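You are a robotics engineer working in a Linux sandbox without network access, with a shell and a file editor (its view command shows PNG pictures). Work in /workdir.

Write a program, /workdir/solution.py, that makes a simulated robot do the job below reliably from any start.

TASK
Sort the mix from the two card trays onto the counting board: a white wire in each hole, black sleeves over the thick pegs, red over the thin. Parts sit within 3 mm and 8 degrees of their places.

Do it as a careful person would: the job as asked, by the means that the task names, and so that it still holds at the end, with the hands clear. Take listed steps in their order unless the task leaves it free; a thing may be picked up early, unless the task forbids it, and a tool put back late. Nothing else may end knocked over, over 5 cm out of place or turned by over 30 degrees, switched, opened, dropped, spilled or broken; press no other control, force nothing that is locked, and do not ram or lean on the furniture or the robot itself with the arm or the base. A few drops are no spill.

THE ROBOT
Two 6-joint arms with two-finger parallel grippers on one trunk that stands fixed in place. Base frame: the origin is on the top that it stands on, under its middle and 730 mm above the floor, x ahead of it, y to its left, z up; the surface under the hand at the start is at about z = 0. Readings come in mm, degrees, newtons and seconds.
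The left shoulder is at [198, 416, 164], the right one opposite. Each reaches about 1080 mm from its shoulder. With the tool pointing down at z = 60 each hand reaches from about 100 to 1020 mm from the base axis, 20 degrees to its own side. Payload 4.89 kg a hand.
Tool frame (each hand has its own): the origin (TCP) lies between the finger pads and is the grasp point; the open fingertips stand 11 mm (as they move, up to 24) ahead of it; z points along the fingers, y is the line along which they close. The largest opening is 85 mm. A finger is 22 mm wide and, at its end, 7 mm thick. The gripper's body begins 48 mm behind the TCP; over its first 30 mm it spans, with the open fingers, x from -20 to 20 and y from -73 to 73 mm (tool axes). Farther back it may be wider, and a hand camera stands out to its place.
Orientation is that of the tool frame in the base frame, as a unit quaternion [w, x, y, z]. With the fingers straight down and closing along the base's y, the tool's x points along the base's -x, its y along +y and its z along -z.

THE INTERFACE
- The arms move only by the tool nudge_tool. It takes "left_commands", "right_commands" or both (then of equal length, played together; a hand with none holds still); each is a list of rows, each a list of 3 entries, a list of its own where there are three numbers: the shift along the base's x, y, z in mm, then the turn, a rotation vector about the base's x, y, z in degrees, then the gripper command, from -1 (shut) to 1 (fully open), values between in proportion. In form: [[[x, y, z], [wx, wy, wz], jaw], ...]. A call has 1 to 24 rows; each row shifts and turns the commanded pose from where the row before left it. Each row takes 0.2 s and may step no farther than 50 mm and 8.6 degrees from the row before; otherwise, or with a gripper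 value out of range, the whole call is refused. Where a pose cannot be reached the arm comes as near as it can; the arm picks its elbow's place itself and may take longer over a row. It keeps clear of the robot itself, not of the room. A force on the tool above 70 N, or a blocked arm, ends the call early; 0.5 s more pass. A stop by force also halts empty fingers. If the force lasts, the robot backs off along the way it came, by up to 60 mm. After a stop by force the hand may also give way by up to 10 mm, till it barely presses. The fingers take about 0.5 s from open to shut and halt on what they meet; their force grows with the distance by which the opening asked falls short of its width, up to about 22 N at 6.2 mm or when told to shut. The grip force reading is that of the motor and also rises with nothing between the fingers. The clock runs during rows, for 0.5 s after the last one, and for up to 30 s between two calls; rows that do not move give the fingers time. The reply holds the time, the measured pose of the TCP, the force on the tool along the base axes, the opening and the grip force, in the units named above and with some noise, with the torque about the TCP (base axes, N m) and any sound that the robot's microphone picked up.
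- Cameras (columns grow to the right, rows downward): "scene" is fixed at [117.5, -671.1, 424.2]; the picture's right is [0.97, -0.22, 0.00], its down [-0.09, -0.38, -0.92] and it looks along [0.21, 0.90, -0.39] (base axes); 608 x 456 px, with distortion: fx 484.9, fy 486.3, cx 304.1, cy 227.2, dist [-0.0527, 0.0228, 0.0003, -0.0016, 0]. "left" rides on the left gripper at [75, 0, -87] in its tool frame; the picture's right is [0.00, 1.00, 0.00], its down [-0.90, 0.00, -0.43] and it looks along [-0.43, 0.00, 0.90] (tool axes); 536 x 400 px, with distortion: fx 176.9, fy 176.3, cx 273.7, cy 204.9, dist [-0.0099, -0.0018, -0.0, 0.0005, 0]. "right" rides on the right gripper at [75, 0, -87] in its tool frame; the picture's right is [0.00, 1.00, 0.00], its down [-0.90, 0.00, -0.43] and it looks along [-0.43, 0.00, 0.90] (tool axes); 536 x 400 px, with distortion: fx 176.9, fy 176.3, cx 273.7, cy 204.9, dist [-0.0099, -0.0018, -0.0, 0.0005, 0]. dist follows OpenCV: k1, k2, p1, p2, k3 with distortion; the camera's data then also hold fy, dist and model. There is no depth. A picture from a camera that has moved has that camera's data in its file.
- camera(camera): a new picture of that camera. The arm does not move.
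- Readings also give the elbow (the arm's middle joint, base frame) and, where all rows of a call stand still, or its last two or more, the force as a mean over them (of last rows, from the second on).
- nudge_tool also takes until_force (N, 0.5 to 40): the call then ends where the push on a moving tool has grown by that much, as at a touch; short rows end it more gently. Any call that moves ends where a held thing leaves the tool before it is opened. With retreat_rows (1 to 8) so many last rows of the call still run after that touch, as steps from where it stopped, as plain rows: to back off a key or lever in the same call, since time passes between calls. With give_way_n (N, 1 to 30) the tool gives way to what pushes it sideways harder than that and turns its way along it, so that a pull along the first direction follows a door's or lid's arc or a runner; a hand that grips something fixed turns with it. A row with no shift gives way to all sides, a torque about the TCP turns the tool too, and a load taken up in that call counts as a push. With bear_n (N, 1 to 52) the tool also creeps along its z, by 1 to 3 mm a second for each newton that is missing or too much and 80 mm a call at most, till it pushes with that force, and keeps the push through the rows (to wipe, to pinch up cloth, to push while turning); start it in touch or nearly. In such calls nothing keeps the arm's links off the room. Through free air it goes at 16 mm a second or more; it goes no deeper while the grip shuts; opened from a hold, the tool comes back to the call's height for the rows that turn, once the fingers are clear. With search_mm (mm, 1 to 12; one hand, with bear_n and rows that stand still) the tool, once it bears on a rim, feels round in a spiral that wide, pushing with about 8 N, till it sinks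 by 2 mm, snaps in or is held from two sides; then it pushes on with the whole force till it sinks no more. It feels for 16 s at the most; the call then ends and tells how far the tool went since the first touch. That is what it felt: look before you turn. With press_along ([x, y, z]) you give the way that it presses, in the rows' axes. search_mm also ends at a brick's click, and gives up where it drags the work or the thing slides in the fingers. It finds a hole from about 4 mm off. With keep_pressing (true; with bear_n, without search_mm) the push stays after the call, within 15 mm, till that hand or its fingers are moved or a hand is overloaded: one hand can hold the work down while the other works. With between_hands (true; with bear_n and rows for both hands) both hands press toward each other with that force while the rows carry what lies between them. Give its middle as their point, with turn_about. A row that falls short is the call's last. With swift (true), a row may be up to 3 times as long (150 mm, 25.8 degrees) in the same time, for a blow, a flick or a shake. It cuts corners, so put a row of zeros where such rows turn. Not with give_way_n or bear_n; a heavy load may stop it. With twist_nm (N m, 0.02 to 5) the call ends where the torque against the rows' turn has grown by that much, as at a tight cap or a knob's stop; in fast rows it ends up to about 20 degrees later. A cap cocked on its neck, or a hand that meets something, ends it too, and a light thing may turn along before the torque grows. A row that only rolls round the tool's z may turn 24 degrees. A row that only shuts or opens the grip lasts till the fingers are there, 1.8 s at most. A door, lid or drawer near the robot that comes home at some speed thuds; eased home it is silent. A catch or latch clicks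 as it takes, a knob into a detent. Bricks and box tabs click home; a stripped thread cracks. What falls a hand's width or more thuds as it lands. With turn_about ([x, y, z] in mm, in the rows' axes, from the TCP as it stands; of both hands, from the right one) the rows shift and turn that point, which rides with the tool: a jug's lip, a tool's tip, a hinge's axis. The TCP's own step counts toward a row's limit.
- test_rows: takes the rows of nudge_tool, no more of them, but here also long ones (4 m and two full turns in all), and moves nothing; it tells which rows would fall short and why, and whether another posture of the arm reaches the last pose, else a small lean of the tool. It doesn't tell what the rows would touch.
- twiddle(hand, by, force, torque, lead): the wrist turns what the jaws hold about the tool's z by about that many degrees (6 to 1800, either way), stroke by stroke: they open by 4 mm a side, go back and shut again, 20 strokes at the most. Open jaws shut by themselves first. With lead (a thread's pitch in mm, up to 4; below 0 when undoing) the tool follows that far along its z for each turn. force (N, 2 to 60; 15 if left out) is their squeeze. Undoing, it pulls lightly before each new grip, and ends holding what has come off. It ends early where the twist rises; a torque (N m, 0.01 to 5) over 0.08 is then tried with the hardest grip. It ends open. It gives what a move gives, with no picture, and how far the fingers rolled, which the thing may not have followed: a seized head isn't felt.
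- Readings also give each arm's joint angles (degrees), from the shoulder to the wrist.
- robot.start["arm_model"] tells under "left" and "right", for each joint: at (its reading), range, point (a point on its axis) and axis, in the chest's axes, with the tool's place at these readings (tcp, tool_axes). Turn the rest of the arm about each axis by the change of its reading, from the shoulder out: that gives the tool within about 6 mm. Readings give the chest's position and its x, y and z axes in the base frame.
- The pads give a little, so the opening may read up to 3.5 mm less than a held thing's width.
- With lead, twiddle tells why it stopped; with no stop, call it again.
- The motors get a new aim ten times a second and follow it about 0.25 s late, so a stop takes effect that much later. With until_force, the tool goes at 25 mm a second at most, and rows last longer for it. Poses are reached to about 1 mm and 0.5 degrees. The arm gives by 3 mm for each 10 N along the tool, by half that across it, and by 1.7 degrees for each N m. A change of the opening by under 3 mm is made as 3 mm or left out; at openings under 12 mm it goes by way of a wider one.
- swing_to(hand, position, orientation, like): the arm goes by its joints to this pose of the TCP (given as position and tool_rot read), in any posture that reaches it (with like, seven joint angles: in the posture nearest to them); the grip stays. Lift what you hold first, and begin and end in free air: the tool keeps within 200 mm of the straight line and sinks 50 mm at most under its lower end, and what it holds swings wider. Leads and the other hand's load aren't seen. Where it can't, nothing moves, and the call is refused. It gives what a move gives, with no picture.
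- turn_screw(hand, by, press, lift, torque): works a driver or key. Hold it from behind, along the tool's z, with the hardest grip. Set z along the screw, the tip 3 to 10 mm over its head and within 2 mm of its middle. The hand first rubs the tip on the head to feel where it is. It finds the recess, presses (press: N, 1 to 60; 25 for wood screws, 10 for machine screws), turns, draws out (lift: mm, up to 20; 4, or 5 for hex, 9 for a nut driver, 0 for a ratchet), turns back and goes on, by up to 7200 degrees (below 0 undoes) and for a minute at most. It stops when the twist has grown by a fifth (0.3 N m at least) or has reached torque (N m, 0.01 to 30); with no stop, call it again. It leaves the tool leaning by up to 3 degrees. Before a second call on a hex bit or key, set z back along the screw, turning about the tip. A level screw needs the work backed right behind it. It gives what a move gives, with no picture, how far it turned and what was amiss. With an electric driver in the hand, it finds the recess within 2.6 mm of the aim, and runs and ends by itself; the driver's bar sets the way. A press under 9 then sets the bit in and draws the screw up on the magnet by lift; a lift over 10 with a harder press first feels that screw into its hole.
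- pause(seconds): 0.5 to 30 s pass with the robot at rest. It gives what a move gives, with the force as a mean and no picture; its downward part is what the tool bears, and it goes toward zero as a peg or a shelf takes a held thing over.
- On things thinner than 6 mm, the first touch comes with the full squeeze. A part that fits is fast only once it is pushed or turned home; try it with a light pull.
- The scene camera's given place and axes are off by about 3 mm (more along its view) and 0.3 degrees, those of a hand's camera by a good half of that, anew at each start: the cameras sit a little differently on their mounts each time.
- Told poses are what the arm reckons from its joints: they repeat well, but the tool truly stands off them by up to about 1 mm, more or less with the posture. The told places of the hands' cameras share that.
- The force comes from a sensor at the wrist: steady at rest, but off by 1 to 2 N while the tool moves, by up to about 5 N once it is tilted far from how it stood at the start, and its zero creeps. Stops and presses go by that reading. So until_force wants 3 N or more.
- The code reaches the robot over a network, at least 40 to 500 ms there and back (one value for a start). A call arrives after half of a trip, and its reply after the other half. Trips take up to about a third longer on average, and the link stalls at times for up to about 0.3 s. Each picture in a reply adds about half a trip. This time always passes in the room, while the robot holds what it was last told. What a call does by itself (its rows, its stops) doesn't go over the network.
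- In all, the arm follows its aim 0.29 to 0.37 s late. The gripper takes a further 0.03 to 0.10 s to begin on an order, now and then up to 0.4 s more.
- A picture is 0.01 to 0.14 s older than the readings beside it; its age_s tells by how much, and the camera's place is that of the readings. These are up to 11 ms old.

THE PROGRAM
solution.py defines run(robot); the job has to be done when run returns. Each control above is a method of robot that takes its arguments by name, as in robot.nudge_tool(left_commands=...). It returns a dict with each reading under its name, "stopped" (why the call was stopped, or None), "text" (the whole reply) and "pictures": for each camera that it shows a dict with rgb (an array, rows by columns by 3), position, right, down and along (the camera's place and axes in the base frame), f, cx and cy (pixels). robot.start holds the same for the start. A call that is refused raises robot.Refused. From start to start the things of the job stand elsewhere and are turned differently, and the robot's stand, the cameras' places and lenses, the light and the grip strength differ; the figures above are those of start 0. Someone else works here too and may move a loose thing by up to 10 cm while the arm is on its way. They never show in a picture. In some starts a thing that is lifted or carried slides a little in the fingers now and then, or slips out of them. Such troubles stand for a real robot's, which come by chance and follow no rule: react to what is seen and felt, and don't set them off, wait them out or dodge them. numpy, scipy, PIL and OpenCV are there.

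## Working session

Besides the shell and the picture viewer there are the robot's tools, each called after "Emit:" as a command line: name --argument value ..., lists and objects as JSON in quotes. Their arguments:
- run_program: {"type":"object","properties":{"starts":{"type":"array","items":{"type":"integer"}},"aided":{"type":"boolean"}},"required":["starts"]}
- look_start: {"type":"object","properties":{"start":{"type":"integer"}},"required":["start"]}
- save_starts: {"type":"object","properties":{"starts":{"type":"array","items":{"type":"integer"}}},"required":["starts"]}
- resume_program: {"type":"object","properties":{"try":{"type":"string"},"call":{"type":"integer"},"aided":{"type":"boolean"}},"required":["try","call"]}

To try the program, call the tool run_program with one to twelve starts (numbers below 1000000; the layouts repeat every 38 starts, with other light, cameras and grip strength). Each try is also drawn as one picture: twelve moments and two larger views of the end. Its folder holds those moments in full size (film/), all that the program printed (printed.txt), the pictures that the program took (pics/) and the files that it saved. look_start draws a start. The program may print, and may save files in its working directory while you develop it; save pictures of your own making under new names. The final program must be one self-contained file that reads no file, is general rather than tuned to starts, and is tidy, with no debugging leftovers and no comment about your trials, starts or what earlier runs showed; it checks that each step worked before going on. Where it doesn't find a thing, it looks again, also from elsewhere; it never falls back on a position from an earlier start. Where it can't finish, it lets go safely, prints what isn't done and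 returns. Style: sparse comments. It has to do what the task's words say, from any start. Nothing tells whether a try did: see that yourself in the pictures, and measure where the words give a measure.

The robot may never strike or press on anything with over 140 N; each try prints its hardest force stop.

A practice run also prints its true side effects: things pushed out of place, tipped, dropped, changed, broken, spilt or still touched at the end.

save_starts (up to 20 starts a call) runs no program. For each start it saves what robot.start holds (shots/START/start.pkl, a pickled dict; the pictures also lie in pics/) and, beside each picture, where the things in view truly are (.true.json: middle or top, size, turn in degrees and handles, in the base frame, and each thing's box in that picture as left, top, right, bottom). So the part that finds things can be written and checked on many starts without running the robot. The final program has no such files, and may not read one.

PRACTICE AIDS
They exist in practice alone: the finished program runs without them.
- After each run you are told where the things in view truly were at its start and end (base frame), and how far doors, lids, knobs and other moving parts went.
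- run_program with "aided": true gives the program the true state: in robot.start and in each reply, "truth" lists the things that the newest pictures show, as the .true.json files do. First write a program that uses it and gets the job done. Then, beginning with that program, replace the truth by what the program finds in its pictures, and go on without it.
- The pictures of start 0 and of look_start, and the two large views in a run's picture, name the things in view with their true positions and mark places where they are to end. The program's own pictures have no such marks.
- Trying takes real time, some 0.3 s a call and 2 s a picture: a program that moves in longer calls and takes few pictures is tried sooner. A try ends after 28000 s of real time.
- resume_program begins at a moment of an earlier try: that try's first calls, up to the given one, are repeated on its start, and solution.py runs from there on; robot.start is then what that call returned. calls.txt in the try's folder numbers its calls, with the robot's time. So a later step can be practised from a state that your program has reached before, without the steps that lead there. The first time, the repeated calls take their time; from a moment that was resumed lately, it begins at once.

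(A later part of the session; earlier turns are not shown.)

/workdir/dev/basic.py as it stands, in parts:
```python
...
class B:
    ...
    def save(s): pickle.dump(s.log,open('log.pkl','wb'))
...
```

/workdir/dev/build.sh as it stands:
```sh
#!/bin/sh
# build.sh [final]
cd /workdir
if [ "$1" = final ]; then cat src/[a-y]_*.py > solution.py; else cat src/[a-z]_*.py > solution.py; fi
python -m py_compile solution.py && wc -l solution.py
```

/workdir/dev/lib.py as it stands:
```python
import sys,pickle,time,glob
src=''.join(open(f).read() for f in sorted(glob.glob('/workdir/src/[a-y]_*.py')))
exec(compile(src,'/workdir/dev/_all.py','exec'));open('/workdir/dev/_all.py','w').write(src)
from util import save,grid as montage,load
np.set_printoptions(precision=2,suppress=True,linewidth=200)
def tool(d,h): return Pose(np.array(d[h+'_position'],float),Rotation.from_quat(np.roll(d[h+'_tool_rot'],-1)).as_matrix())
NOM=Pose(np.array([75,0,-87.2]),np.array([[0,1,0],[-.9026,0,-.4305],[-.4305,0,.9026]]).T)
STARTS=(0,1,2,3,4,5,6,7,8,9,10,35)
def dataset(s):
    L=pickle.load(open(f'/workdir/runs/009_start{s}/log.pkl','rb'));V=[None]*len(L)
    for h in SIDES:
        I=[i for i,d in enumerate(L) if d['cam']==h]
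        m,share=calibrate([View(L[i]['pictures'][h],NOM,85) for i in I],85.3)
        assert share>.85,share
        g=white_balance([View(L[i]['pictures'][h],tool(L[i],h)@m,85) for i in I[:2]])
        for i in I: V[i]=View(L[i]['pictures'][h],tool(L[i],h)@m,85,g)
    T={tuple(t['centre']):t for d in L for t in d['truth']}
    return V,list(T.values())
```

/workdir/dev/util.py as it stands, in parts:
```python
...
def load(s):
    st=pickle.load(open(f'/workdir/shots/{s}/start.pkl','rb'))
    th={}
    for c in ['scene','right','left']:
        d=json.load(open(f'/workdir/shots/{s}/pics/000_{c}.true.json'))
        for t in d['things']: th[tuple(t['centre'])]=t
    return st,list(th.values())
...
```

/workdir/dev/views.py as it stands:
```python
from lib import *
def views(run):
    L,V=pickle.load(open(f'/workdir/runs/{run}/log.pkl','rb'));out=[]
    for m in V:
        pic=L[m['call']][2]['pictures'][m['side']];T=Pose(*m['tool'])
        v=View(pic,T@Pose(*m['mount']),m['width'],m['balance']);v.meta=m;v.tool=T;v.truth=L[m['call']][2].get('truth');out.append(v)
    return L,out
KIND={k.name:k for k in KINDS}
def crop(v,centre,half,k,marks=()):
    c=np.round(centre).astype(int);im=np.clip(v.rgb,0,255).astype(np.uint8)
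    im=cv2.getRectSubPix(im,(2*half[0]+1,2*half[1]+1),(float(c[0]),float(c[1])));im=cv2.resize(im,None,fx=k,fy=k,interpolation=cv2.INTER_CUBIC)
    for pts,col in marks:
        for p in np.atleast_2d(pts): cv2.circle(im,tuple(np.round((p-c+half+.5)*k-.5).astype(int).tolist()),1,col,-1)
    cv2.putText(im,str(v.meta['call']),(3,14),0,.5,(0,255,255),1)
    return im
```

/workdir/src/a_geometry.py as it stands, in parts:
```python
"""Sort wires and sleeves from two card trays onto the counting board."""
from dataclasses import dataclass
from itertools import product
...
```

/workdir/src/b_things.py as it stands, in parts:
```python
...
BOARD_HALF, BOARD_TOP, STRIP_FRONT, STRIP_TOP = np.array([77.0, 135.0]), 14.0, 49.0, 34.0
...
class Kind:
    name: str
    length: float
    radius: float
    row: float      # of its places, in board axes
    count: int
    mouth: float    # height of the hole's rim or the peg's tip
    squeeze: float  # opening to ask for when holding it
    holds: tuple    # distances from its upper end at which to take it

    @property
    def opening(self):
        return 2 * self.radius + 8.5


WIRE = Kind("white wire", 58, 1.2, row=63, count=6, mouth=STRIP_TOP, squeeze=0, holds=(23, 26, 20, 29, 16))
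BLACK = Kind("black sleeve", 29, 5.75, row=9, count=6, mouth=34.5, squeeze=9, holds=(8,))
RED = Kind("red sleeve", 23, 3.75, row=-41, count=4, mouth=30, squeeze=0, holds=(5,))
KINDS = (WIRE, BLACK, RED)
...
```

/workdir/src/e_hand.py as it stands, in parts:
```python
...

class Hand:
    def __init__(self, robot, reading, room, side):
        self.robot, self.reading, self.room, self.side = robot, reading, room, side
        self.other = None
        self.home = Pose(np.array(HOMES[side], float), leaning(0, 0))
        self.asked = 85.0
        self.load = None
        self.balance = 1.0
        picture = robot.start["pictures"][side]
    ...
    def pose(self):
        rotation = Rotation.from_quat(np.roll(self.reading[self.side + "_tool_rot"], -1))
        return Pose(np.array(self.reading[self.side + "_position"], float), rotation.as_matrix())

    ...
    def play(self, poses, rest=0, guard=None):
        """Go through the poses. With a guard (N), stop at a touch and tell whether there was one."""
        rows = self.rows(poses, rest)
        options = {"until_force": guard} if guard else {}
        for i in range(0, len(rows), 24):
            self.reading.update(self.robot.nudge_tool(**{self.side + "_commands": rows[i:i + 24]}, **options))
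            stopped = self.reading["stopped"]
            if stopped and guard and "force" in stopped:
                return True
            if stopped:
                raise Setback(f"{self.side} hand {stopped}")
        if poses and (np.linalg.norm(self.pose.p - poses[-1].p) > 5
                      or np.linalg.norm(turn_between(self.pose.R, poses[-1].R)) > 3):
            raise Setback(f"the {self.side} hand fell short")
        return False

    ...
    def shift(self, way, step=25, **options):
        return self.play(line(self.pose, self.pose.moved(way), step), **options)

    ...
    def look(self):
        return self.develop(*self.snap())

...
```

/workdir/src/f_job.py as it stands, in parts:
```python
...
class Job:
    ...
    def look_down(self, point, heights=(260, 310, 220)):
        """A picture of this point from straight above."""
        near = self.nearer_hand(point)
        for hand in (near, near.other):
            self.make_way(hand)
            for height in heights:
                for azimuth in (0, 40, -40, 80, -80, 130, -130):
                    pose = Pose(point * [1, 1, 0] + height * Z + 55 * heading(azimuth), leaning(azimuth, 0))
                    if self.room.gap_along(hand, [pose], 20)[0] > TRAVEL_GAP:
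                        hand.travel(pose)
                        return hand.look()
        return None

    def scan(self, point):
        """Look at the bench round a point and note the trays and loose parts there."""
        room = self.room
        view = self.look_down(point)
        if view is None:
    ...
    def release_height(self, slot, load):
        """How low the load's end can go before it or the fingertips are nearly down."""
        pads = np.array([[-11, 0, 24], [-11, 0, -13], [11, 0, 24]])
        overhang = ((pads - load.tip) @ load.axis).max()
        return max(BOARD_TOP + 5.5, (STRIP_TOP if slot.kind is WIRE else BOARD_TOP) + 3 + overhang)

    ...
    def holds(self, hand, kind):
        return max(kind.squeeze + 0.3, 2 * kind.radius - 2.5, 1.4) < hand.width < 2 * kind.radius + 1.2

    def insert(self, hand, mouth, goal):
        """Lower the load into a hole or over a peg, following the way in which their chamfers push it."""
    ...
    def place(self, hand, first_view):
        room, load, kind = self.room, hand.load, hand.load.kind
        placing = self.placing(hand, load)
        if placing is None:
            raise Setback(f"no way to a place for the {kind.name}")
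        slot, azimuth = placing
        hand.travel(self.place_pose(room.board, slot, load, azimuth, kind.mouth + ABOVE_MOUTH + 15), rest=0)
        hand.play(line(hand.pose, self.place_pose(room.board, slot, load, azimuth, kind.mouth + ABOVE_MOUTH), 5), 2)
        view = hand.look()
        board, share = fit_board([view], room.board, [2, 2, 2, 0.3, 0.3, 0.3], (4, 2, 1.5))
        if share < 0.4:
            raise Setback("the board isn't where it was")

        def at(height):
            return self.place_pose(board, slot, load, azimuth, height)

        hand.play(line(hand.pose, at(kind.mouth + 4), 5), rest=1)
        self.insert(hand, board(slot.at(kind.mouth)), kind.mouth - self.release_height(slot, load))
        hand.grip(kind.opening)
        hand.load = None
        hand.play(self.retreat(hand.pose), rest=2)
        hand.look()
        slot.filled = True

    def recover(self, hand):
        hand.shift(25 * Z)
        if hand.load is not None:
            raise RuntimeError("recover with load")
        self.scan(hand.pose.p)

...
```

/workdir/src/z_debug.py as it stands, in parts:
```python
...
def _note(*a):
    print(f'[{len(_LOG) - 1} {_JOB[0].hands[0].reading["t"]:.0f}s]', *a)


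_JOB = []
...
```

```bash
cd /workdir/dev; python - <<'E'
from views import *
L,V=views('015_start0')
for i in (167,168,170,175,176,177,178):
    o=L[i][2];T=[t for t in o['truth'] if 'black' in t['name'] and np.linalg.norm(np.array(t['centre'])-o['right_position'])<60]
    print(i,o['t'],o['right_position'],o['right_gripper_width'],o['right_grip_force'],o['right_force'],o['right_torque'],[(t['centre'],t['tilt'],t['size']) for t in T])
print(L[177][2]['text'][:300]);print([k for k in L[177][2] if 'left' not in k and 'right' not in k])
ims=[crop(v,np.array([273,215]),np.array([60,50]),4) for v in V if v.meta['call'] in(161,169,172)]
save('a',np.hstack(ims))
E
cat ../runs/007_start0/printed.txt | head -40
```

```text
167 354.4 [225.0, -199.7, 31.3] 9.7 5.5 [1.7, -0.7, 0.0] [0.07, 0.19, -0.15] [([220.0, -212.0, 10.0], 91, [11.0, 12.0, 29.0])]
168 356.8 [224.9, -200.3, 70.8] 9.7 5.4 [1.8, -0.7, -1.0] [0.02, 0.22, -0.15] [([219.0, -212.0, 49.0], 91, [11.0, 12.0, 29.0])]
170 363.4 [378.0, 159.3, 89.2] 9.7 5.2 [-0.6, 2.7, 1.4] [-0.42, 0.0, -0.17] [([383.0, 180.0, 76.0], 1, [11.0, 12.0, 29.0])]
175 370.9 [377.6, 158.7, 64.1] 9.7 5.2 [-0.6, 2.2, 1.2] [-0.36, -0.02, -0.15] [([383.0, 179.0, 51.0], 1, [11.0, 12.0, 29.0])]
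176 374.8 [378.1, 158.3, 57.2] 9.7 5.2 [-0.4, 2.5, 5.6] [-0.26, -0.08, -0.22] [([383.0, 179.0, 44.0], 1, [11.0, 12.0, 29.0])]
177 376.3 [377.6, 158.1, 51.2] 10.8 3.7 [-1.0, 3.2, 1.4] [-0.42, -0.07, -0.26] [([383.0, 179.0, 29.0], 0, [11.0, 12.0, 29.0])]
178 378.1 [377.8, 158.1, 76.0] 11.1 5.2 [-0.8, 2.2, 1.2] [-0.34, -0.04, -0.17] [([383.0, 179.0, 53.0], 0, [11.0, 12.0, 29.0])]
t: 376.3
left_position: [345.6, 539.9, 420.2]
left_tool_rot: [0.0, 0.0, 1.0, 0.0]
left_force: [0.2, 0.5, -0.9]
left_torque: [-0.07, 0.03, -0.01]
left_gripper_width: 10.8
left_grip_force: 0.0
left_joint angles: [-48.4, -27.1, 0.0, 99.3, 72.1, 90.0, -48.4]
left_elbow: [-62.8, 270.0, 541.8]
right_posit
['stopped', 'text', 't', 'chest position', 'chest axes', 'truth', 'pictures']
  lowest 200.0 [ 38.   6. 105. 112.  90.  38.]
r  1.5 to [380.   0. 200.] err [-0.2  0.1 -0.4] [ 0.1 -0.2 -0. ] F [-0.1, 0.2, 0.4] w 85.3 0.1 
===== wire
  lowest 130.0 [ 42. -15. 148. 153. 113.  47.]
r  3.4 to [ 288.7 -158.3  130.3] err [-0.3  0.4 -0.2] [ 0.1 -0.   0.2] F [0.8, -1.6, 0.8] w 14.9 0.1 
r  4.8 to [ 288.7 -158.3   55.3] err [ 0.3 -0.2 -0.3] [-0.1  0.   0.1] F [0.1, -1.1, 1.6] w 14.9 0.0 
r  6.7 to [ 288.7 -158.3   33.3] err [ 0.5  0.1 -0.5] [-0.1  0.   0.1] F [0.4, -1.0, 0.7] w 14.9 0.1 
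r floor 9.3 to [ 288.7 -158.3   27.3] err [0.5 0.2 3.2] [-0.1  0.   0.1] F [-0.1, -0.9, 1.2] w 14.9 0.1 stopped in row 8 (right hand): the force on the tool changed by as muc
r  10.9 to [ 289.2 -158.1   31.2] err [-0.4  0.2  0. ] [0. 0. 0.] F [0.2, -0.9, 0.4] w 14.9 0.1 
r grip 0 13.3 to [ 289.2 -158.1   31.2] err [-0.4  0.2  0. ] [0. 0. 0.] F [0.3, -1.0, 0.5] w 2.4 15.9 
   TRUTH white [300.0, -160.0, 13.0] 18.0 90 diff [ 0.   0.  -0.2]
r  15.7 to [ 288.8 -157.9   61.2] err [ 0.  -0.3  0. ] [0. 0. 0.] F [0.4, -0.7, -0.5] w 2.4 16.3 
   TRUTH white [300.0, -160.0, 43.0] 19.0 90 diff [ 0.   0.3 -0.2]
r  17.9 to [ 288.8 -158.2  151.2] err [-1.2 -0.1  0.1] [0. 0. 0.] F [0.5, -0.9, 0.2] w 2.4 16.5 
  lowest 151.0 [  63.   28.  116.  182.  141. -135.]
r  23.7 to [379.3  94.5 164.4] err [-0.5  0.5  0.3] [ 0.2 -0.  -0.3] F [-0.2, -1.6, 0.9] w 2.4 16.2 
r  25.1 to [419.3  94.5 104.4] err [ 0.1  0.1 -0.2] [ 0.3  0.1 -0.2] F [0.0, -1.4, 1.9] w 2.4 17.0 
   TRUTH white [437.0, 94.0, 93.0] -1.0 180 diff [-0.4 -1.   0.2]
r  27.2 to [419.3  94.5  78.4] err [-0.2  0.2  0.2] [ 0.3  0.1 -0.2] F [0.7, -2.0, 1.6] w 2.4 16.8 
   TRUTH white [437.0, 94.0, 67.0] -1.0 180 diff [-0.1 -1.1 -0.2]
r  30.4 to [419.3  94.5  72.4] err [-0.1 -0.1 -0.5] [ 0.3  0.1 -0.2] F [-0.1, -0.5, 1.7] w 2.4 16.2 
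r  32.4 to [419.3  94.5  68.4] err [-0.1  0.2 -0.4] [ 0.3  0.1 -0.2] F [0.5, -1.1, 2.0] w 2.4 16.8 
r  34.4 to [419.3  94.5  64.4] err [-0.2  0.1 -0.4] [ 0.2  0.1 -0.4] F [0.4, -1.0, 1.1] w 2.4 16.3 
r  36.2 to [419.3  94.5  61.4] err [-0.1  0.3 -0.9] [ 0.2  0.1 -0.4] F [0.2, -1.4, 0.5] w 2.4 16.9 
   TRUTH white [437.0, 94.0, 49.0] -1.0 180 diff [-0.2 -1.1 -0.1]
r grip 12.4 38.7 to [419.3  94.5  61.4] err [-0.1  0.3 -0.8] [ 0.2  0.1 -0.4] F [0.0, -1.2, 1.1] w 11.9 0.1 
   TRUTH white [437.0, 95.0, 43.0] -1.0 180 diff [-0.2 -0.1 -6.1]
r  40.6 to [397.5  94.8  88. ] err [-0.5  0.1 -0.4] [ 0.4 -0.  -0.2] F [1.3, -0.8, 0.8] w 11.9 0.1 
r  42.1 to [384.6  94.8 160.5] err [-0.1 -0.4 -0.9] [ 0.3  0.1 -0.2] F [-0.1, -1.6, -0.2] w 11.9 0.0 
   TRUTH white [437.0, 95.0, 43.0] -1.0 180 diff [-0.2 -0.1 -6.1]
===== black
  lowest 130.0 [ 16. -13. 149. 164.  77. -24.]
r  47.8 to [ 365.8 -136.3  130.3] err [-0.2  0.2 -0.5] [ 0.2  0.3 -0.3] F [-0.5, 0.5, 0.2] w 24.0 0.0 
r  49.1 to [ 365.8 -136.3   55.3] err [-0.4 -0.4 -0.3] [-0.   0.2 -0.1] F [-0.2, 0.5, 1.5] w 24.0 0.0 
r  50.9 to [ 365.8 -136.3   33.3] err [-0.  -0.4 -0.4] [-0.   0.2 -0.1] F [-0.2, 0.5, 1.2] w 24.0 0.1 
r floor 53.2 to [ 365.8 -136.3   27.3] err [-0.  -0.4  2.9] [-0.   0.2 -0.1] F [-0.5, 0.5, 1.7] w 24.0 0.0 stopped in row 7 (right hand): the force on the tool changed by as muc
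r  54.8 to [ 365.8 -136.7   30.9] err [-0.1 -0.1  0.3] [0. 0. 0.] F [0.0, 0.5, 1.2] w 24.0 0.2 
r grip 9 57.5 to [ 365.8 -136.7   30.9] err [-0.1 -0.1  0.3] [0. 0. 0.] F [0.0, 0.4, 1.2] w 9.7 6.7 
   TRUTH black [372.0, -131.0, 10.0] -53.0 90 diff [-0.4 -0.8  0.3]
r  59.8 to [ 365.7 -136.8   61.2] err [-0.2  0.2  0.1] [0. 0. 0.] F [-0.4, 0.5, 0.3] w 9.7 5.9 
```

```bash
cd /workdir; sed -n 41,75p runs/007_start0/printed.txt | cut -c1-170
```

```text
   TRUTH black [372.0, -131.0, 40.0] -53.0 90 diff [-0.2 -1.   0.2]
r  62.2 to [ 365.5 -136.6  151.3] err [-0.3  0.   1. ] [0. 0. 0.] F [0.1, 0.6, 0.7] w 9.7 5.7 
  lowest 146.0 [  69.   27.  119.  177.  144. -127.]
r  67.2 to [321.9  95.3 148.5] err [-0.4  0.2 -0.1] [-0.1  0.1 -0.2] F [0.1, -1.4, 0.9] w 9.7 6.9 
r  68.6 to [361.9  95.3  88.5] err [0.2 0.9 0. ] [ 0.   0.1 -0.3] F [0.2, -1.2, 0.9] w 9.7 6.4 
   TRUTH black [383.0, 96.0, 79.0] 2.0 180 diff [-0.5  0.1  0. ]
r  70.8 to [361.9  95.3  62.5] err [-0.3  0.7  0.2] [-0.   0.1 -0.2] F [0.0, -0.8, 0.7] w 9.7 6.3 
   TRUTH black [383.0, 96.0, 54.0] 2.0 180 diff [-0.   0.3  0.8]
r  74.0 to [361.9  95.3  56.5] err [-0.4  0.4 -0.1] [ 0.1  0.1 -0.1] F [-0.5, -0.7, 1.1] w 9.7 6.3 
r  76.2 to [361.9  95.3  52.5] err [-0.4  0.2  1.3] [-0.  -0.  -0.2] F [0.4, -0.5, 2.1] w 9.7 5.9 stopped in row 5 (right hand): the force on the tool changed by as muc
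   TRUTH black [383.0, 95.0, 45.0] 2.0 179 diff [ 0.  -0.2  0.7]
r grip 21.5 78.7 to [361.5  95.5  53.8] err [0. 0. 0.] [0.1 0.1 0.1] F [-0.1, -0.4, 1.4] w 21.3 0.1 
   TRUTH black [383.0, 95.0, 29.0] 16.0 180 diff [  0.   -0.2 -15.3]
r  80.5 to [339.8  95.5  81.3] err [-0.1  0.   0.2] [0. 0. 0.] F [0.4, -1.0, 0.7] w 21.3 0.0 
r  81.9 to [326.9  95.5 153.8] err [-0.2 -0.1  0.4] [0.1 0.1 0.1] F [0.6, -1.6, 1.3] w 21.3 0.0 
   TRUTH black [383.0, 95.0, 29.0] 16.0 180 diff [  0.   -0.2 -15.3]
===== black
  lowest 126.0 [  4. -36. 150. 110.  60. -98.]
r  86.9 to [ 234.7 -152.8  130.3] err [0.7 0.5 0.1] [ 0.1 -0.3 -0.1] F [-0.9, 1.2, 0.6] w 24.0 0.1 
r  88.3 to [ 234.7 -152.8   55.3] err [0.6 0.4 1.6] [ 0.2 -0.1 -0. ] F [-1.1, 2.1, 1.1] w 24.0 0.2 
r  90.1 to [ 234.7 -152.8   33.3] err [ 0.3  0.4 23.4] [ 0.2 -0.1 -0. ] F [-1.3, 1.6, 0.9] w 24.0 0.1 
r floor 93.1 to [ 234.7 -152.8   27.3] err [ 0.2  0.4 28.6] [ 0.2 -0.1 -0. ] F [-0.7, 1.2, 0.6] w 24.0 0.1 
r  94.8 to [ 234.9 -152.4   56.6] err [-0.1  0.5 28.7] [ 0.2 -0.1 -0. ] F [-0.7, 1.8, 0.9] w 24.0 0.0 
r grip 7 97.2 to [ 234.9 -152.4   56.6] err [-0.1  0.5 28.7] [ 0.2 -0.1 -0. ] F [-0.6, 1.7, 0.4] w 6.5 0.1 
   TRUTH black [233.0, -144.0, 10.0] -142.0 90 diff [0.  0.  0.3]
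r  100.2 to [ 234.8 -151.9  115.3] err [-0.1  0.2 29. ] [ 0.1 -0.1 -0.1] F [-0.6, 1.4, 0.8] w 6.5 0.1 
   TRUTH black [233.0, -144.0, 10.0] -142.0 90 diff [ -0.   -0.1 -58.7]
r  102.3 to [ 234.7 -151.7  234.3] err [ 0.3  0.5 29. ] [ 0.1 -0.3 -0.2] F [0.1, 1.9, 0.2] w 6.5 0.0 
  lowest 147.0 [  76.   29.  113.  164.  147. -116.]
r  106.5 to [267.6 137.4 146.9] err [ 0.2  1.3 28.8] [0.  0.1 0. ] F [0.0, -1.6, 0.8] w 6.5 0.1 
r  107.9 to [307.6 137.4  86.9] err [ 0.7  1.  29.2] [0.  0.3 0. ] F [0.6, -1.1, 0.9] w 6.5 0.0 
   TRUTH black [383.0, 95.0, 29.0] 16.0 180 diff [ -0.9 -43.  -78.8]
r  110.1 to [307.6 137.4  60.9] err [ 0.6  0.6 28.7] [0.  0.1 0. ] F [0.5, -1.2, 1.8] w 6.5 0.0 
   TRUTH black [383.0, 95.0, 29.0] 16.0 180 diff [ -0.8 -42.6 -52.6]
r  113.3 to [307.6 137.4  54.9] err [ 0.2  0.5 28.3] [0.  0.1 0. ] F [0.4, -1.5, 2.2] w 6.5 0.0 
```

View /workdir/v/a.png

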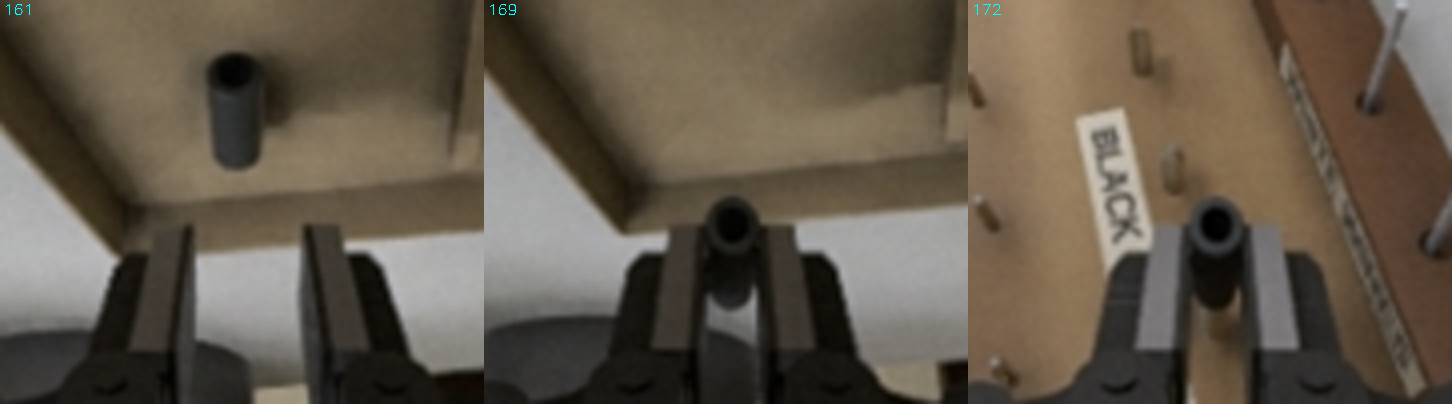

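```bash
cd /workdir; cat > dev/mkprobe.py <<'E'
import pickle,sys
L,V=pickle.load(open('/workdir/runs/015_start0/log.pkl','rb'))
rows=[L[i][1]['right_commands'] for i in (167,168,170,171,173,174)]
open('/workdir/solution.py','w').write(f'''
import numpy as np
ROWS={rows}
def run(robot):
    jaw={sys.argv[1]}/42.5-1
    def go(rows,**k):
        o=robot.nudge_tool(right_commands=[[r[0],r[1],jaw] for r in rows],**k)
        T=[t for t in o['truth'] if 'black' in t['name'] and np.linalg.norm(np.array(t['centre'])-o['right_position'])<60]
        print(o['right_position'],o['right_gripper_width'],o['right_grip_force'],o['right_force'],[(t['centre'],t['tilt']) for t in T],(o['stopped'] or '')[20:60]);return o
    for r in ROWS: go(r)
    Z=[[0,0,0],[0,0,0]]
    go([[[0,0,-1],[0,0,0]]]*5+[Z]*2)
    for i in range(12):
        o=go([[[0,0,-1],[0,0,0]]]+[Z]*2)
        if o['right_force'][2]>9 or o['stopped']: break
''')
E
python dev/mkprobe.py 10.5
```

```text
(no output)
```

Emit:
resume_program --try "015_start0" --call 166 --aided true

```text
start 0: the program ran to its end; ended at 389 s after 19 calls; force stops 0; side effects: lot black6 is still touched; picture: runs/016_start0/film.png
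truly, at the start (base frame, mm): white wire offcut middle [288.0, 544.0, 13.0], turned -169.0 degrees; black rubber sleeve middle [352.0, 556.0, 10.0], turned -150.0 degrees; red plastic sleeve middle [365.0, 493.0, 8.0], turned -150.0 degrees; white wire offcut middle [296.0, 480.0, 13.0], turned 8.0 degrees; black rubber sleeve middle [374.0, 426.0, 10.0], turned -150.0 degrees; black rubber sleeve middle [227.0, 503.0, 10.0], turned -150.0 degrees; white wire offcut middle [311.0, 416.0, 13.0], turned -170.0 degrees; red plastic sleeve middle [239.0, 426.0, 8.0], turned -150.0 degrees; red plastic sleeve middle [248.0, -78.0, 8.0], turned 7.0 degrees; white wire offcut middle [311.0, -95.0, 13.0], turned 7.0 degrees; black rubber sleeve middle [372.0, -130.0, 10.0], turned 7.0 degrees; black rubber sleeve middle [233.0, -144.0, 10.0], turned 7.0 degrees; white wire offcut middle [300.0, -160.0, 13.0], turned 167.0 degrees; red plastic sleeve middle [356.0, -207.0, 8.0], turned 7.0 degrees; white wire offcut middle [284.0, -220.0, 13.0], turned -10.0 degrees; black rubber sleeve middle [220.0, -211.0, 10.0], turned 7.0 degrees
truly, at the end (base frame, mm): white wire offcut middle [437.0, 263.0, 43.0], turned -95.0 degrees; black rubber sleeve middle [352.0, 556.0, 10.0], turned -151.0 degrees; red plastic sleeve middle [365.0, 493.0, 8.0], turned -151.0 degrees; white wire offcut middle [436.0, 304.0, 43.0], turned -85.0 degrees; black rubber sleeve middle [374.0, 426.0, 10.0], turned -151.0 degrees; black rubber sleeve middle [227.0, 503.0, 10.0], turned -151.0 degrees; white wire offcut middle [437.0, 221.0, 43.0], turned 21.0 degrees; red plastic sleeve middle [239.0, 426.0, 8.0], turned -151.0 degrees; red plastic sleeve middle [248.0, -78.0, 8.0], turned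 21.0 degrees; black rubber sleeve middle [372.0, -130.0, 10.0], turned 19.0 degrees; black rubber sleeve middle [233.0, -144.0, 10.0], turned 19.0 degrees; white wire offcut middle [437.0, 137.0, 43.0], turned 75.0 degrees; red plastic sleeve middle [357.0, -207.0, 8.0], turned 16.0 degrees; white wire offcut middle [437.0, 180.0, 43.0], turned 4.0 degrees; black rubber sleeve middle [383.0, 179.0, 36.0], turned 67.0 degrees; leaflet middle [634.0, 189.0, 133.0], turned -79.0 degrees
[225.3, -199.7, 31.4] 10.0 4.2 [1.7, -0.8, 0.7] [([220.0, -211.0, 10.0], 90)] 
[225.0, -199.9, 71.1] 10.0 4.9 [1.6, -0.5, -0.9] [([220.0, -211.0, 49.0], 90)] 
[377.6, 158.9, 89.6] 9.7 4.5 [-1.0, 2.4, 1.3] [([383.0, 179.0, 77.0], 0)] 
[377.7, 158.5, 74.2] 9.7 4.6 [-1.2, 1.9, 1.8] [([383.0, 179.0, 62.0], 0)] 
[377.1, 159.5, 65.0] 9.7 5.3 [-1.5, 2.4, 1.2] [([383.0, 180.0, 52.0], 0)] 
[377.9, 158.4, 64.9] 9.7 4.6 [-0.9, 2.4, 1.7] [([383.0, 179.0, 52.0], 1)] 
[377.9, 158.2, 59.5] 9.7 5.1 [-1.1, 2.7, 1.2] [([383.0, 179.0, 47.0], 1)] 
[378.1, 158.3, 58.4] 9.7 4.9 [-0.5, 2.9, 1.0] [([383.0, 179.0, 46.0], 1)] 
[378.0, 158.4, 57.5] 9.7 4.7 [-0.9, 2.6, 1.5] [([383.0, 179.0, 45.0], 1)] 
[378.0, 158.3, 57.0] 9.7 5.8 [-0.8, 3.0, 3.1] [([383.0, 179.0, 44.0], 1)] 
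[377.7, 158.0, 55.6] 9.7 4.4 [-0.5, 2.8, 1.9] [([383.0, 179.0, 43.0], 1)] 
[377.8, 158.2, 54.9] 9.7 5.1 [-0.4, 3.0, 2.2] [([383.0, 179.0, 42.0], 1)] 
[377.6, 157.9, 54.0] 9.7 5.1 [-0.9, 3.3, 2.6] [([383.0, 179.0, 42.0], 1)] 
[377.8, 158.0, 53.5] 9.7 4.5 [-0.3, 3.6, 3.6] [([383.0, 179.0, 41.0], 1)] 
[378.0, 158.1, 52.1] 9.7 5.1 [-0.4, 3.5, 4.3] [([383.0, 179.0, 39.0], 1)] 
[378.0, 158.1, 51.7] 9.7 4.4 [-0.8, 3.8, 3.9] [([383.0, 179.0, 39.0], 1)] 
[377.9, 158.0, 50.4] 9.7 4.4 [-0.5, 3.4, 4.6] [([383.0, 179.0, 38.0], 1)] 
[377.6, 158.0, 48.9] 9.7 4.6 [-0.9, 2.8, 4.5] [([383.0, 179.0, 36.0], 1)] 
[377.7, 157.9, 48.0] 9.7 4.6 [-0.7, 2.6, 4.0] [([383.0, 179.0, 36.0], 1)]
```

```bash
cd /workdir; python - <<'E'
s=open('src/e_hand.py').read()
s=s.replace('''            if stopped and guard and "force" in stopped:
                return True
''','''            if stopped and "left the tool" in stopped:
                raise Slip(f"something slipped in the {self.side} hand")
            if stopped and guard and "force" in stopped:
                return True
''')
s=s.replace('''class Hand:''','''class Slip(Setback):
    """What was held has left the fingers, or moved far in them."""


class Hand:''')
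open('src/e_hand.py','w').write(s)
s=open('src/f_job.py').read()
s=s.replace('''        self.insert(hand, board(slot.at(kind.mouth)), kind.mouth - self.release_height(slot, load))
''','''        with suppress(Slip):
            self.insert(hand, board(slot.at(kind.mouth)), kind.mouth - self.release_height(slot, load))
''')
s=s.replace("return max(BOARD_TOP + 5.5,","return max(slot.kind.mouth - slot.kind.depth,")
s=s.replace('''        hand.shift(25 * Z)
        if hand.load is not None:
            raise RuntimeError("recover with load")
        self.scan(hand.pose.p)''','''        hand.look()
        hand.shift(25 * Z)
        hand.look()
        if hand.load is not None and self.holds(hand, hand.load.kind):
            raise RuntimeError("recover with load")
        hand.load = None
        self.scan(hand.pose.p)''')
open('src/f_job.py','w').write(s)
s=open('src/b_things.py').read()
s=s.replace('''    squeeze: float ''','''    depth: float    # how far past that to put it before letting go
    squeeze: float ''').replace("squeeze=0, holds=(23","depth=13, squeeze=0, holds=(23").replace("squeeze=9,","depth=9, squeeze=9,").replace("squeeze=0, holds=(5","depth=9, squeeze=0, holds=(5")
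open('src/b_things.py','w').write(s)
s=open('src/a_geometry.py').read()
s=s.replace("from dataclasses","from contextlib import suppress\nfrom dataclasses")
open('src/a_geometry.py','w').write(s)
s=open('src/z_debug.py').read()
s=s.replace('''    print(f'[{len(_LOG) - 1} {_JOB[0].hands[0].reading["t"]:.0f}s]', *a)
''','''    with open('notes.txt', 'a') as f: _print(f'[{len(_LOG) - 1} {_JOB[0].hands[0].reading["t"]:.0f}s]', *a, file=f)


import builtins as _b
_print = _b.print
def print(*a):
    _print(len(_LOG) - 1, *a); _note('>>>', *a)
''')
open('src/z_debug.py','w').write(s)
E
dev/build.sh
```

```text
1376 solution.py
```

Emit:
run_program --starts '[0,1,2,3]' --aided true

```text
start 0: the program ran to its end; ended at 861 s after 406 calls; force stops 0; side effects: none; picture: runs/017_start0/film.png
truly, at the start (base frame, mm): white wire offcut middle [288.0, 544.0, 13.0], turned -169.0 degrees; black rubber sleeve middle [352.0, 556.0, 10.0], turned -150.0 degrees; red plastic sleeve middle [365.0, 493.0, 8.0], turned -150.0 degrees; white wire offcut middle [296.0, 480.0, 13.0], turned 8.0 degrees; black rubber sleeve middle [374.0, 426.0, 10.0], turned -150.0 degrees; black rubber sleeve middle [227.0, 503.0, 10.0], turned -150.0 degrees; white wire offcut middle [311.0, 416.0, 13.0], turned -170.0 degrees; red plastic sleeve middle [239.0, 426.0, 8.0], turned -150.0 degrees; red plastic sleeve middle [248.0, -78.0, 8.0], turned 7.0 degrees; white wire offcut middle [311.0, -95.0, 13.0], turned 7.0 degrees; black rubber sleeve middle [372.0, -130.0, 10.0], turned 7.0 degrees; black rubber sleeve middle [233.0, -144.0, 10.0], turned 7.0 degrees; white wire offcut middle [300.0, -160.0, 13.0], turned 167.0 degrees; red plastic sleeve middle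 [356.0, -207.0, 8.0], turned 7.0 degrees; white wire offcut middle [284.0, -220.0, 13.0], turned -10.0 degrees; black rubber sleeve middle [220.0, -211.0, 10.0], turned 7.0 degrees
truly, at the end (base frame, mm): white wire offcut middle [437.0, 221.0, 43.0], turned 20.0 degrees; black rubber sleeve middle [383.0, 263.0, 29.0], turned -75.0 degrees; red plastic sleeve middle [333.0, 263.0, 26.0], turned -83.0 degrees; white wire offcut middle [437.0, 305.0, 43.0], turned -85.0 degrees; black rubber sleeve middle [383.0, 221.0, 29.0], turned 53.0 degrees; black rubber sleeve middle [383.0, 305.0, 29.0], turned -72.0 degrees; white wire offcut middle [437.0, 264.0, 43.0], turned -111.0 degrees; red plastic sleeve middle [333.0, 221.0, 26.0], turned 40.0 degrees; red plastic sleeve middle [333.0, 179.0, 26.0], turned 92.0 degrees; white wire offcut middle [437.0, 137.0, 43.0], turned -1.0 degrees; black rubber sleeve middle [383.0, 179.0, 29.0], turned 74.0 degrees; black rubber sleeve middle [383.0, 95.0, 29.0], turned 76.0 degrees; white wire offcut middle [436.0, 95.0, 43.0], turned 68.0 degrees; red plastic sleeve middle [333.0, 137.0, 26.0], turned 78.0 degrees; white wire offcut middle [437.0, 179.0, 43.0], turned 54.0 degrees; black rubber sleeve middle [383.0, 137.0, 29.0], turned 84.0 degrees
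95 the white wire isn't where it was
406 real 360 cpu 46

start 1: the program ran to its end; ended at 675 s after 398 calls; force stops 0; side effects: none; picture: runs/017_start1/film.png
truly, at the start (base frame, mm): white wire offcut middle [309.0, 564.0, 13.0], turned -178.0 degrees; black rubber sleeve middle [374.0, 567.0, 10.0], turned -159.0 degrees; red plastic sleeve middle [377.0, 503.0, 8.0], turned -159.0 degrees; white wire offcut middle [307.0, 500.0, 13.0], turned 0.0 degrees; black rubber sleeve middle [376.0, 435.0, 10.0], turned -159.0 degrees; black rubber sleeve middle [243.0, 533.0, 10.0], turned -159.0 degrees; white wire offcut middle [312.0, 434.0, 13.0], turned -178.0 degrees; red plastic sleeve middle [242.0, 455.0, 8.0], turned -159.0 degrees; red plastic sleeve middle [263.0, -56.0, 8.0], turned -5.0 degrees; white wire offcut middle [322.0, -86.0, 13.0], turned -4.0 degrees; black rubber sleeve middle [373.0, -133.0, 10.0], turned -4.0 degrees; black rubber sleeve middle [235.0, -118.0, 10.0], turned -4.0 degrees; white wire offcut middle [297.0, -148.0, 13.0], turned 156.0 degrees; red plastic sleeve middle [343.0, -205.0, 8.0], turned -4.0 degrees; white wire offcut middle [270.0, -203.0, 13.0], turned -22.0 degrees; black rubber sleeve middle [209.0, -181.0, 10.0], turned -5.0 degrees
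truly, at the end (base frame, mm): white wire offcut middle [437.0, 305.0, 43.0], turned -84.0 degrees; black rubber sleeve middle [383.0, 305.0, 29.0], turned -95.0 degrees; red plastic sleeve middle [333.0, 263.0, 26.0], turned -73.0 degrees; white wire offcut middle [436.0, 263.0, 43.0], turned -96.0 degrees; black rubber sleeve middle [383.0, 263.0, 29.0], turned -147.0 degrees; black rubber sleeve middle [287.0, 527.0, 17.0], turned 125.0 degrees; white wire offcut middle [436.0, 220.0, 43.0], turned 21.0 degrees; red plastic sleeve middle [333.0, 221.0, 26.0], turned 42.0 degrees; red plastic sleeve middle [333.0, 179.0, 26.0], turned 79.0 degrees; white wire offcut middle [437.0, 179.0, 43.0], turned 5.0 degrees; black rubber sleeve middle [383.0, 95.0, 29.0], turned 79.0 degrees; black rubber sleeve middle [383.0, 137.0, 29.0], turned 88.0 degrees; white wire offcut middle [437.0, 95.0, 43.0], turned 70.0 degrees; red plastic sleeve middle [333.0, 136.0, 26.0], turned 72.0 degrees; white wire offcut middle [437.0, 137.0, 43.0], turned 0.0 degrees; black rubber sleeve middle [384.0, 179.0, 29.0], turned 90.0 degrees
239 the fingers missed the black sleeve
253 the fingers missed the black sleeve
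304 no grasp black sleeve
398 real 308 cpu 42

start 2: the program ran to its end; ended at 370 s after 213 calls; force stops 0; side effects: none; picture: runs/017_start2/film.png
truly, at the start (base frame, mm): white wire offcut middle [477.0, 596.0, 13.0], turned 160.0 degrees; black rubber sleeve middle [538.0, 574.0, 10.0], turned 179.0 degrees; red plastic sleeve middle [516.0, 513.0, 8.0], turned 179.0 degrees; white wire offcut middle [450.0, 538.0, 13.0], turned -23.0 degrees; black rubber sleeve middle [489.0, 451.0, 10.0], turned 179.0 degrees; black rubber sleeve middle [403.0, 593.0, 10.0], turned 179.0 degrees; white wire offcut middle [429.0, 475.0, 13.0], turned 159.0 degrees; red plastic sleeve middle [374.0, 521.0, 8.0], turned 179.0 degrees; red plastic sleeve middle [153.0, -82.0, 8.0], turned 52.0 degrees; white wire offcut middle [210.0, -49.0, 13.0], turned 52.0 degrees; black rubber sleeve middle [278.0, -32.0, 10.0], turned 52.0 degrees; black rubber sleeve middle [189.0, -139.0, 10.0], turned 52.0 degrees; white wire offcut middle [248.0, -104.0, 13.0], turned -148.0 degrees; red plastic sleeve middle [321.0, -97.0, 8.0], turned 52.0 degrees; white wire offcut middle [279.0, -157.0, 13.0], turned 34.0 degrees; black rubber sleeve middle [227.0, -196.0, 10.0], turned 52.0 degrees
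truly, at the end (base frame, mm): black rubber sleeve middle [383.0, 263.0, 29.0], turned -110.0 degrees; red plastic sleeve middle [516.0, 513.0, 8.0], turned -69.0 degrees; black rubber sleeve middle [581.0, 433.0, 6.0], turned -63.0 degrees; black rubber sleeve middle [464.0, 574.0, 14.0], turned -79.0 degrees; red plastic sleeve middle [374.0, 521.0, 8.0], turned 15.0 degrees; red plastic sleeve middle [153.0, -82.0, 8.0], turned 52.0 degrees; black rubber sleeve middle [278.0, -32.0, 10.0], turned 52.0 degrees; black rubber sleeve middle [189.0, -139.0, 10.0], turned 52.0 degrees; red plastic sleeve middle [321.0, -97.0, 8.0], turned 52.0 degrees; black rubber sleeve middle [227.0, -196.0, 10.0], turned -162.0 degrees; card tray middle [452.0, 535.0, 10.0], turned -112.0 degrees; leaflet middle [653.0, 79.0, 133.0], turned -88.0 degrees; enamel mug middle [680.0, 780.0, 40.0], turned -50.0 degrees; card tray middle [244.0, -101.0, 10.0], turned -57.0 degrees
163 the fingers missed the black sleeve
177 the fingers missed the black sleeve
211 something slipped in the left hand
213 Traceback (most recent call last):
  File "solution.py", line 1236, in work
    self.place(grasp.hand, self.pick(grasp))
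                           ~~~~~~~~~^^^^^^^
  File "solution.py", line 1320, in wrapped
    try: return fn(self, *a, **k)
                ~~^^^^^^^^^^^^^^^
  File "solution.py", line 1149, in pick
    hand.grip(kind.squeeze)
    ~~~~~~~~~^^^^^^^^^^^^^^
  File "solution.py", line 869, in grip
    self.play([], rest=3)
    ~~~~~~~~~^^^^^^^^^^^^
  File "solution.py", line 857, in play
    raise Slip(f"something slipped in the {self.side} hand")
<run_path>.Slip: something slipped in the left hand

During handling of the above exception, another exception occurred:

Traceback (most recent call last):
  File "solution.py", line 1372, in run
    try: _run(_Spy(robot))
         ~~~~^^^^^^^^^^^^^
  File "solution.py", line 1245, in run
    job.work()
    ~~~~~~~~^^
  File "solution.py", line 1240, in work
    self.recover(grasp.hand)
    ~~~~~~~~~~~~^^^^^^^^^^^^
  File "solution.py", line 1215, in recover
    hand.shift(25 * Z)
    ~~~~~~~~~~^^^^^^^^
  File "solution.py", line 872, in shift
    return self.play(line(self.pose, self.pose.moved(way), step), **options)
           ~~~~~~~~~^^^^^^^^^^^^^^^^^^^^^^^^^^^^^^^^^^^^^^^^^^^^^^^^^^^^^^^^
  File "solution.py", line 857, in play
    raise Slip(f"something slipped in the {self.side} hand")
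<run_path>.Slip: something slipped in the left hand

213 real 176 cpu 29

start 3: the program ran to its end; ended at 829 s after 440 calls; force stops 0; side effects: none; picture: runs/017_start3/film.png
truly, at the start (base frame, mm): white wire offcut middle [412.0, 582.0, 13.0], turned 159.0 degrees; black rubber sleeve middle [472.0, 558.0, 10.0], turned 178.0 degrees; red plastic sleeve middle [449.0, 498.0, 8.0], turned 177.0 degrees; white wire offcut middle [384.0, 524.0, 13.0], turned -24.0 degrees; black rubber sleeve middle [420.0, 437.0, 10.0], turned 178.0 degrees; black rubber sleeve middle [338.0, 580.0, 10.0], turned 178.0 degrees; white wire offcut middle [362.0, 462.0, 13.0], turned 158.0 degrees; red plastic sleeve middle [307.0, 509.0, 8.0], turned 178.0 degrees; red plastic sleeve middle [227.0, -75.0, 8.0], turned 29.0 degrees; white wire offcut middle [292.0, -68.0, 13.0], turned 29.0 degrees; black rubber sleeve middle [361.0, -78.0, 10.0], turned 29.0 degrees; black rubber sleeve middle [238.0, -142.0, 10.0], turned 29.0 degrees; white wire offcut middle [306.0, -132.0, 13.0], turned -171.0 degrees; red plastic sleeve middle [376.0, -154.0, 8.0], turned 29.0 degrees; white wire offcut middle [314.0, -194.0, 13.0], turned 12.0 degrees; black rubber sleeve middle [250.0, -209.0, 10.0], turned 29.0 degrees
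truly, at the end (base frame, mm): white wire offcut middle [437.0, 306.0, 43.0], turned -85.0 degrees; black rubber sleeve middle [537.0, 516.0, 6.0], turned -154.0 degrees; red plastic sleeve middle [330.0, 226.0, 26.0], turned 99.0 degrees; white wire offcut middle [437.0, 221.0, 43.0], turned 23.0 degrees; black rubber sleeve middle [430.0, 396.0, 10.0], turned 88.0 degrees; black rubber sleeve middle [385.0, 612.0, 10.0], turned -24.0 degrees; white wire offcut middle [438.0, 263.0, 43.0], turned -95.0 degrees; red plastic sleeve middle [307.0, 509.0, 8.0], turned 137.0 degrees; white wire offcut middle [436.0, 95.0, 43.0], turned 70.0 degrees; black rubber sleeve middle [378.0, 81.0, 29.0], turned -44.0 degrees; black rubber sleeve middle [263.0, -145.0, 10.0], turned 97.0 degrees; white wire offcut middle [437.0, 179.0, 43.0], turned 80.0 degrees; red plastic sleeve middle [333.0, 179.0, 26.0], turned 96.0 degrees; white wire offcut middle [437.0, 136.0, 43.0], turned 75.0 degrees; black rubber sleeve middle [383.0, 137.0, 29.0], turned -69.0 degrees; card tray middle [386.0, 521.0, 10.0], turned -113.0 degrees
171 the fingers missed the black sleeve
184 something slipped in the right hand
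222 something slipped in the right hand
235 the fingers missed the black sleeve
248 the fingers missed the black sleeve
289 the fingers missed the black sleeve
303 something slipped in the left hand
316 the fingers missed the black sleeve
323 the black sleeve isn't where it was
336 the fingers missed the black sleeve
438 no grasp red sleeve
440 real 373 cpu 56
```

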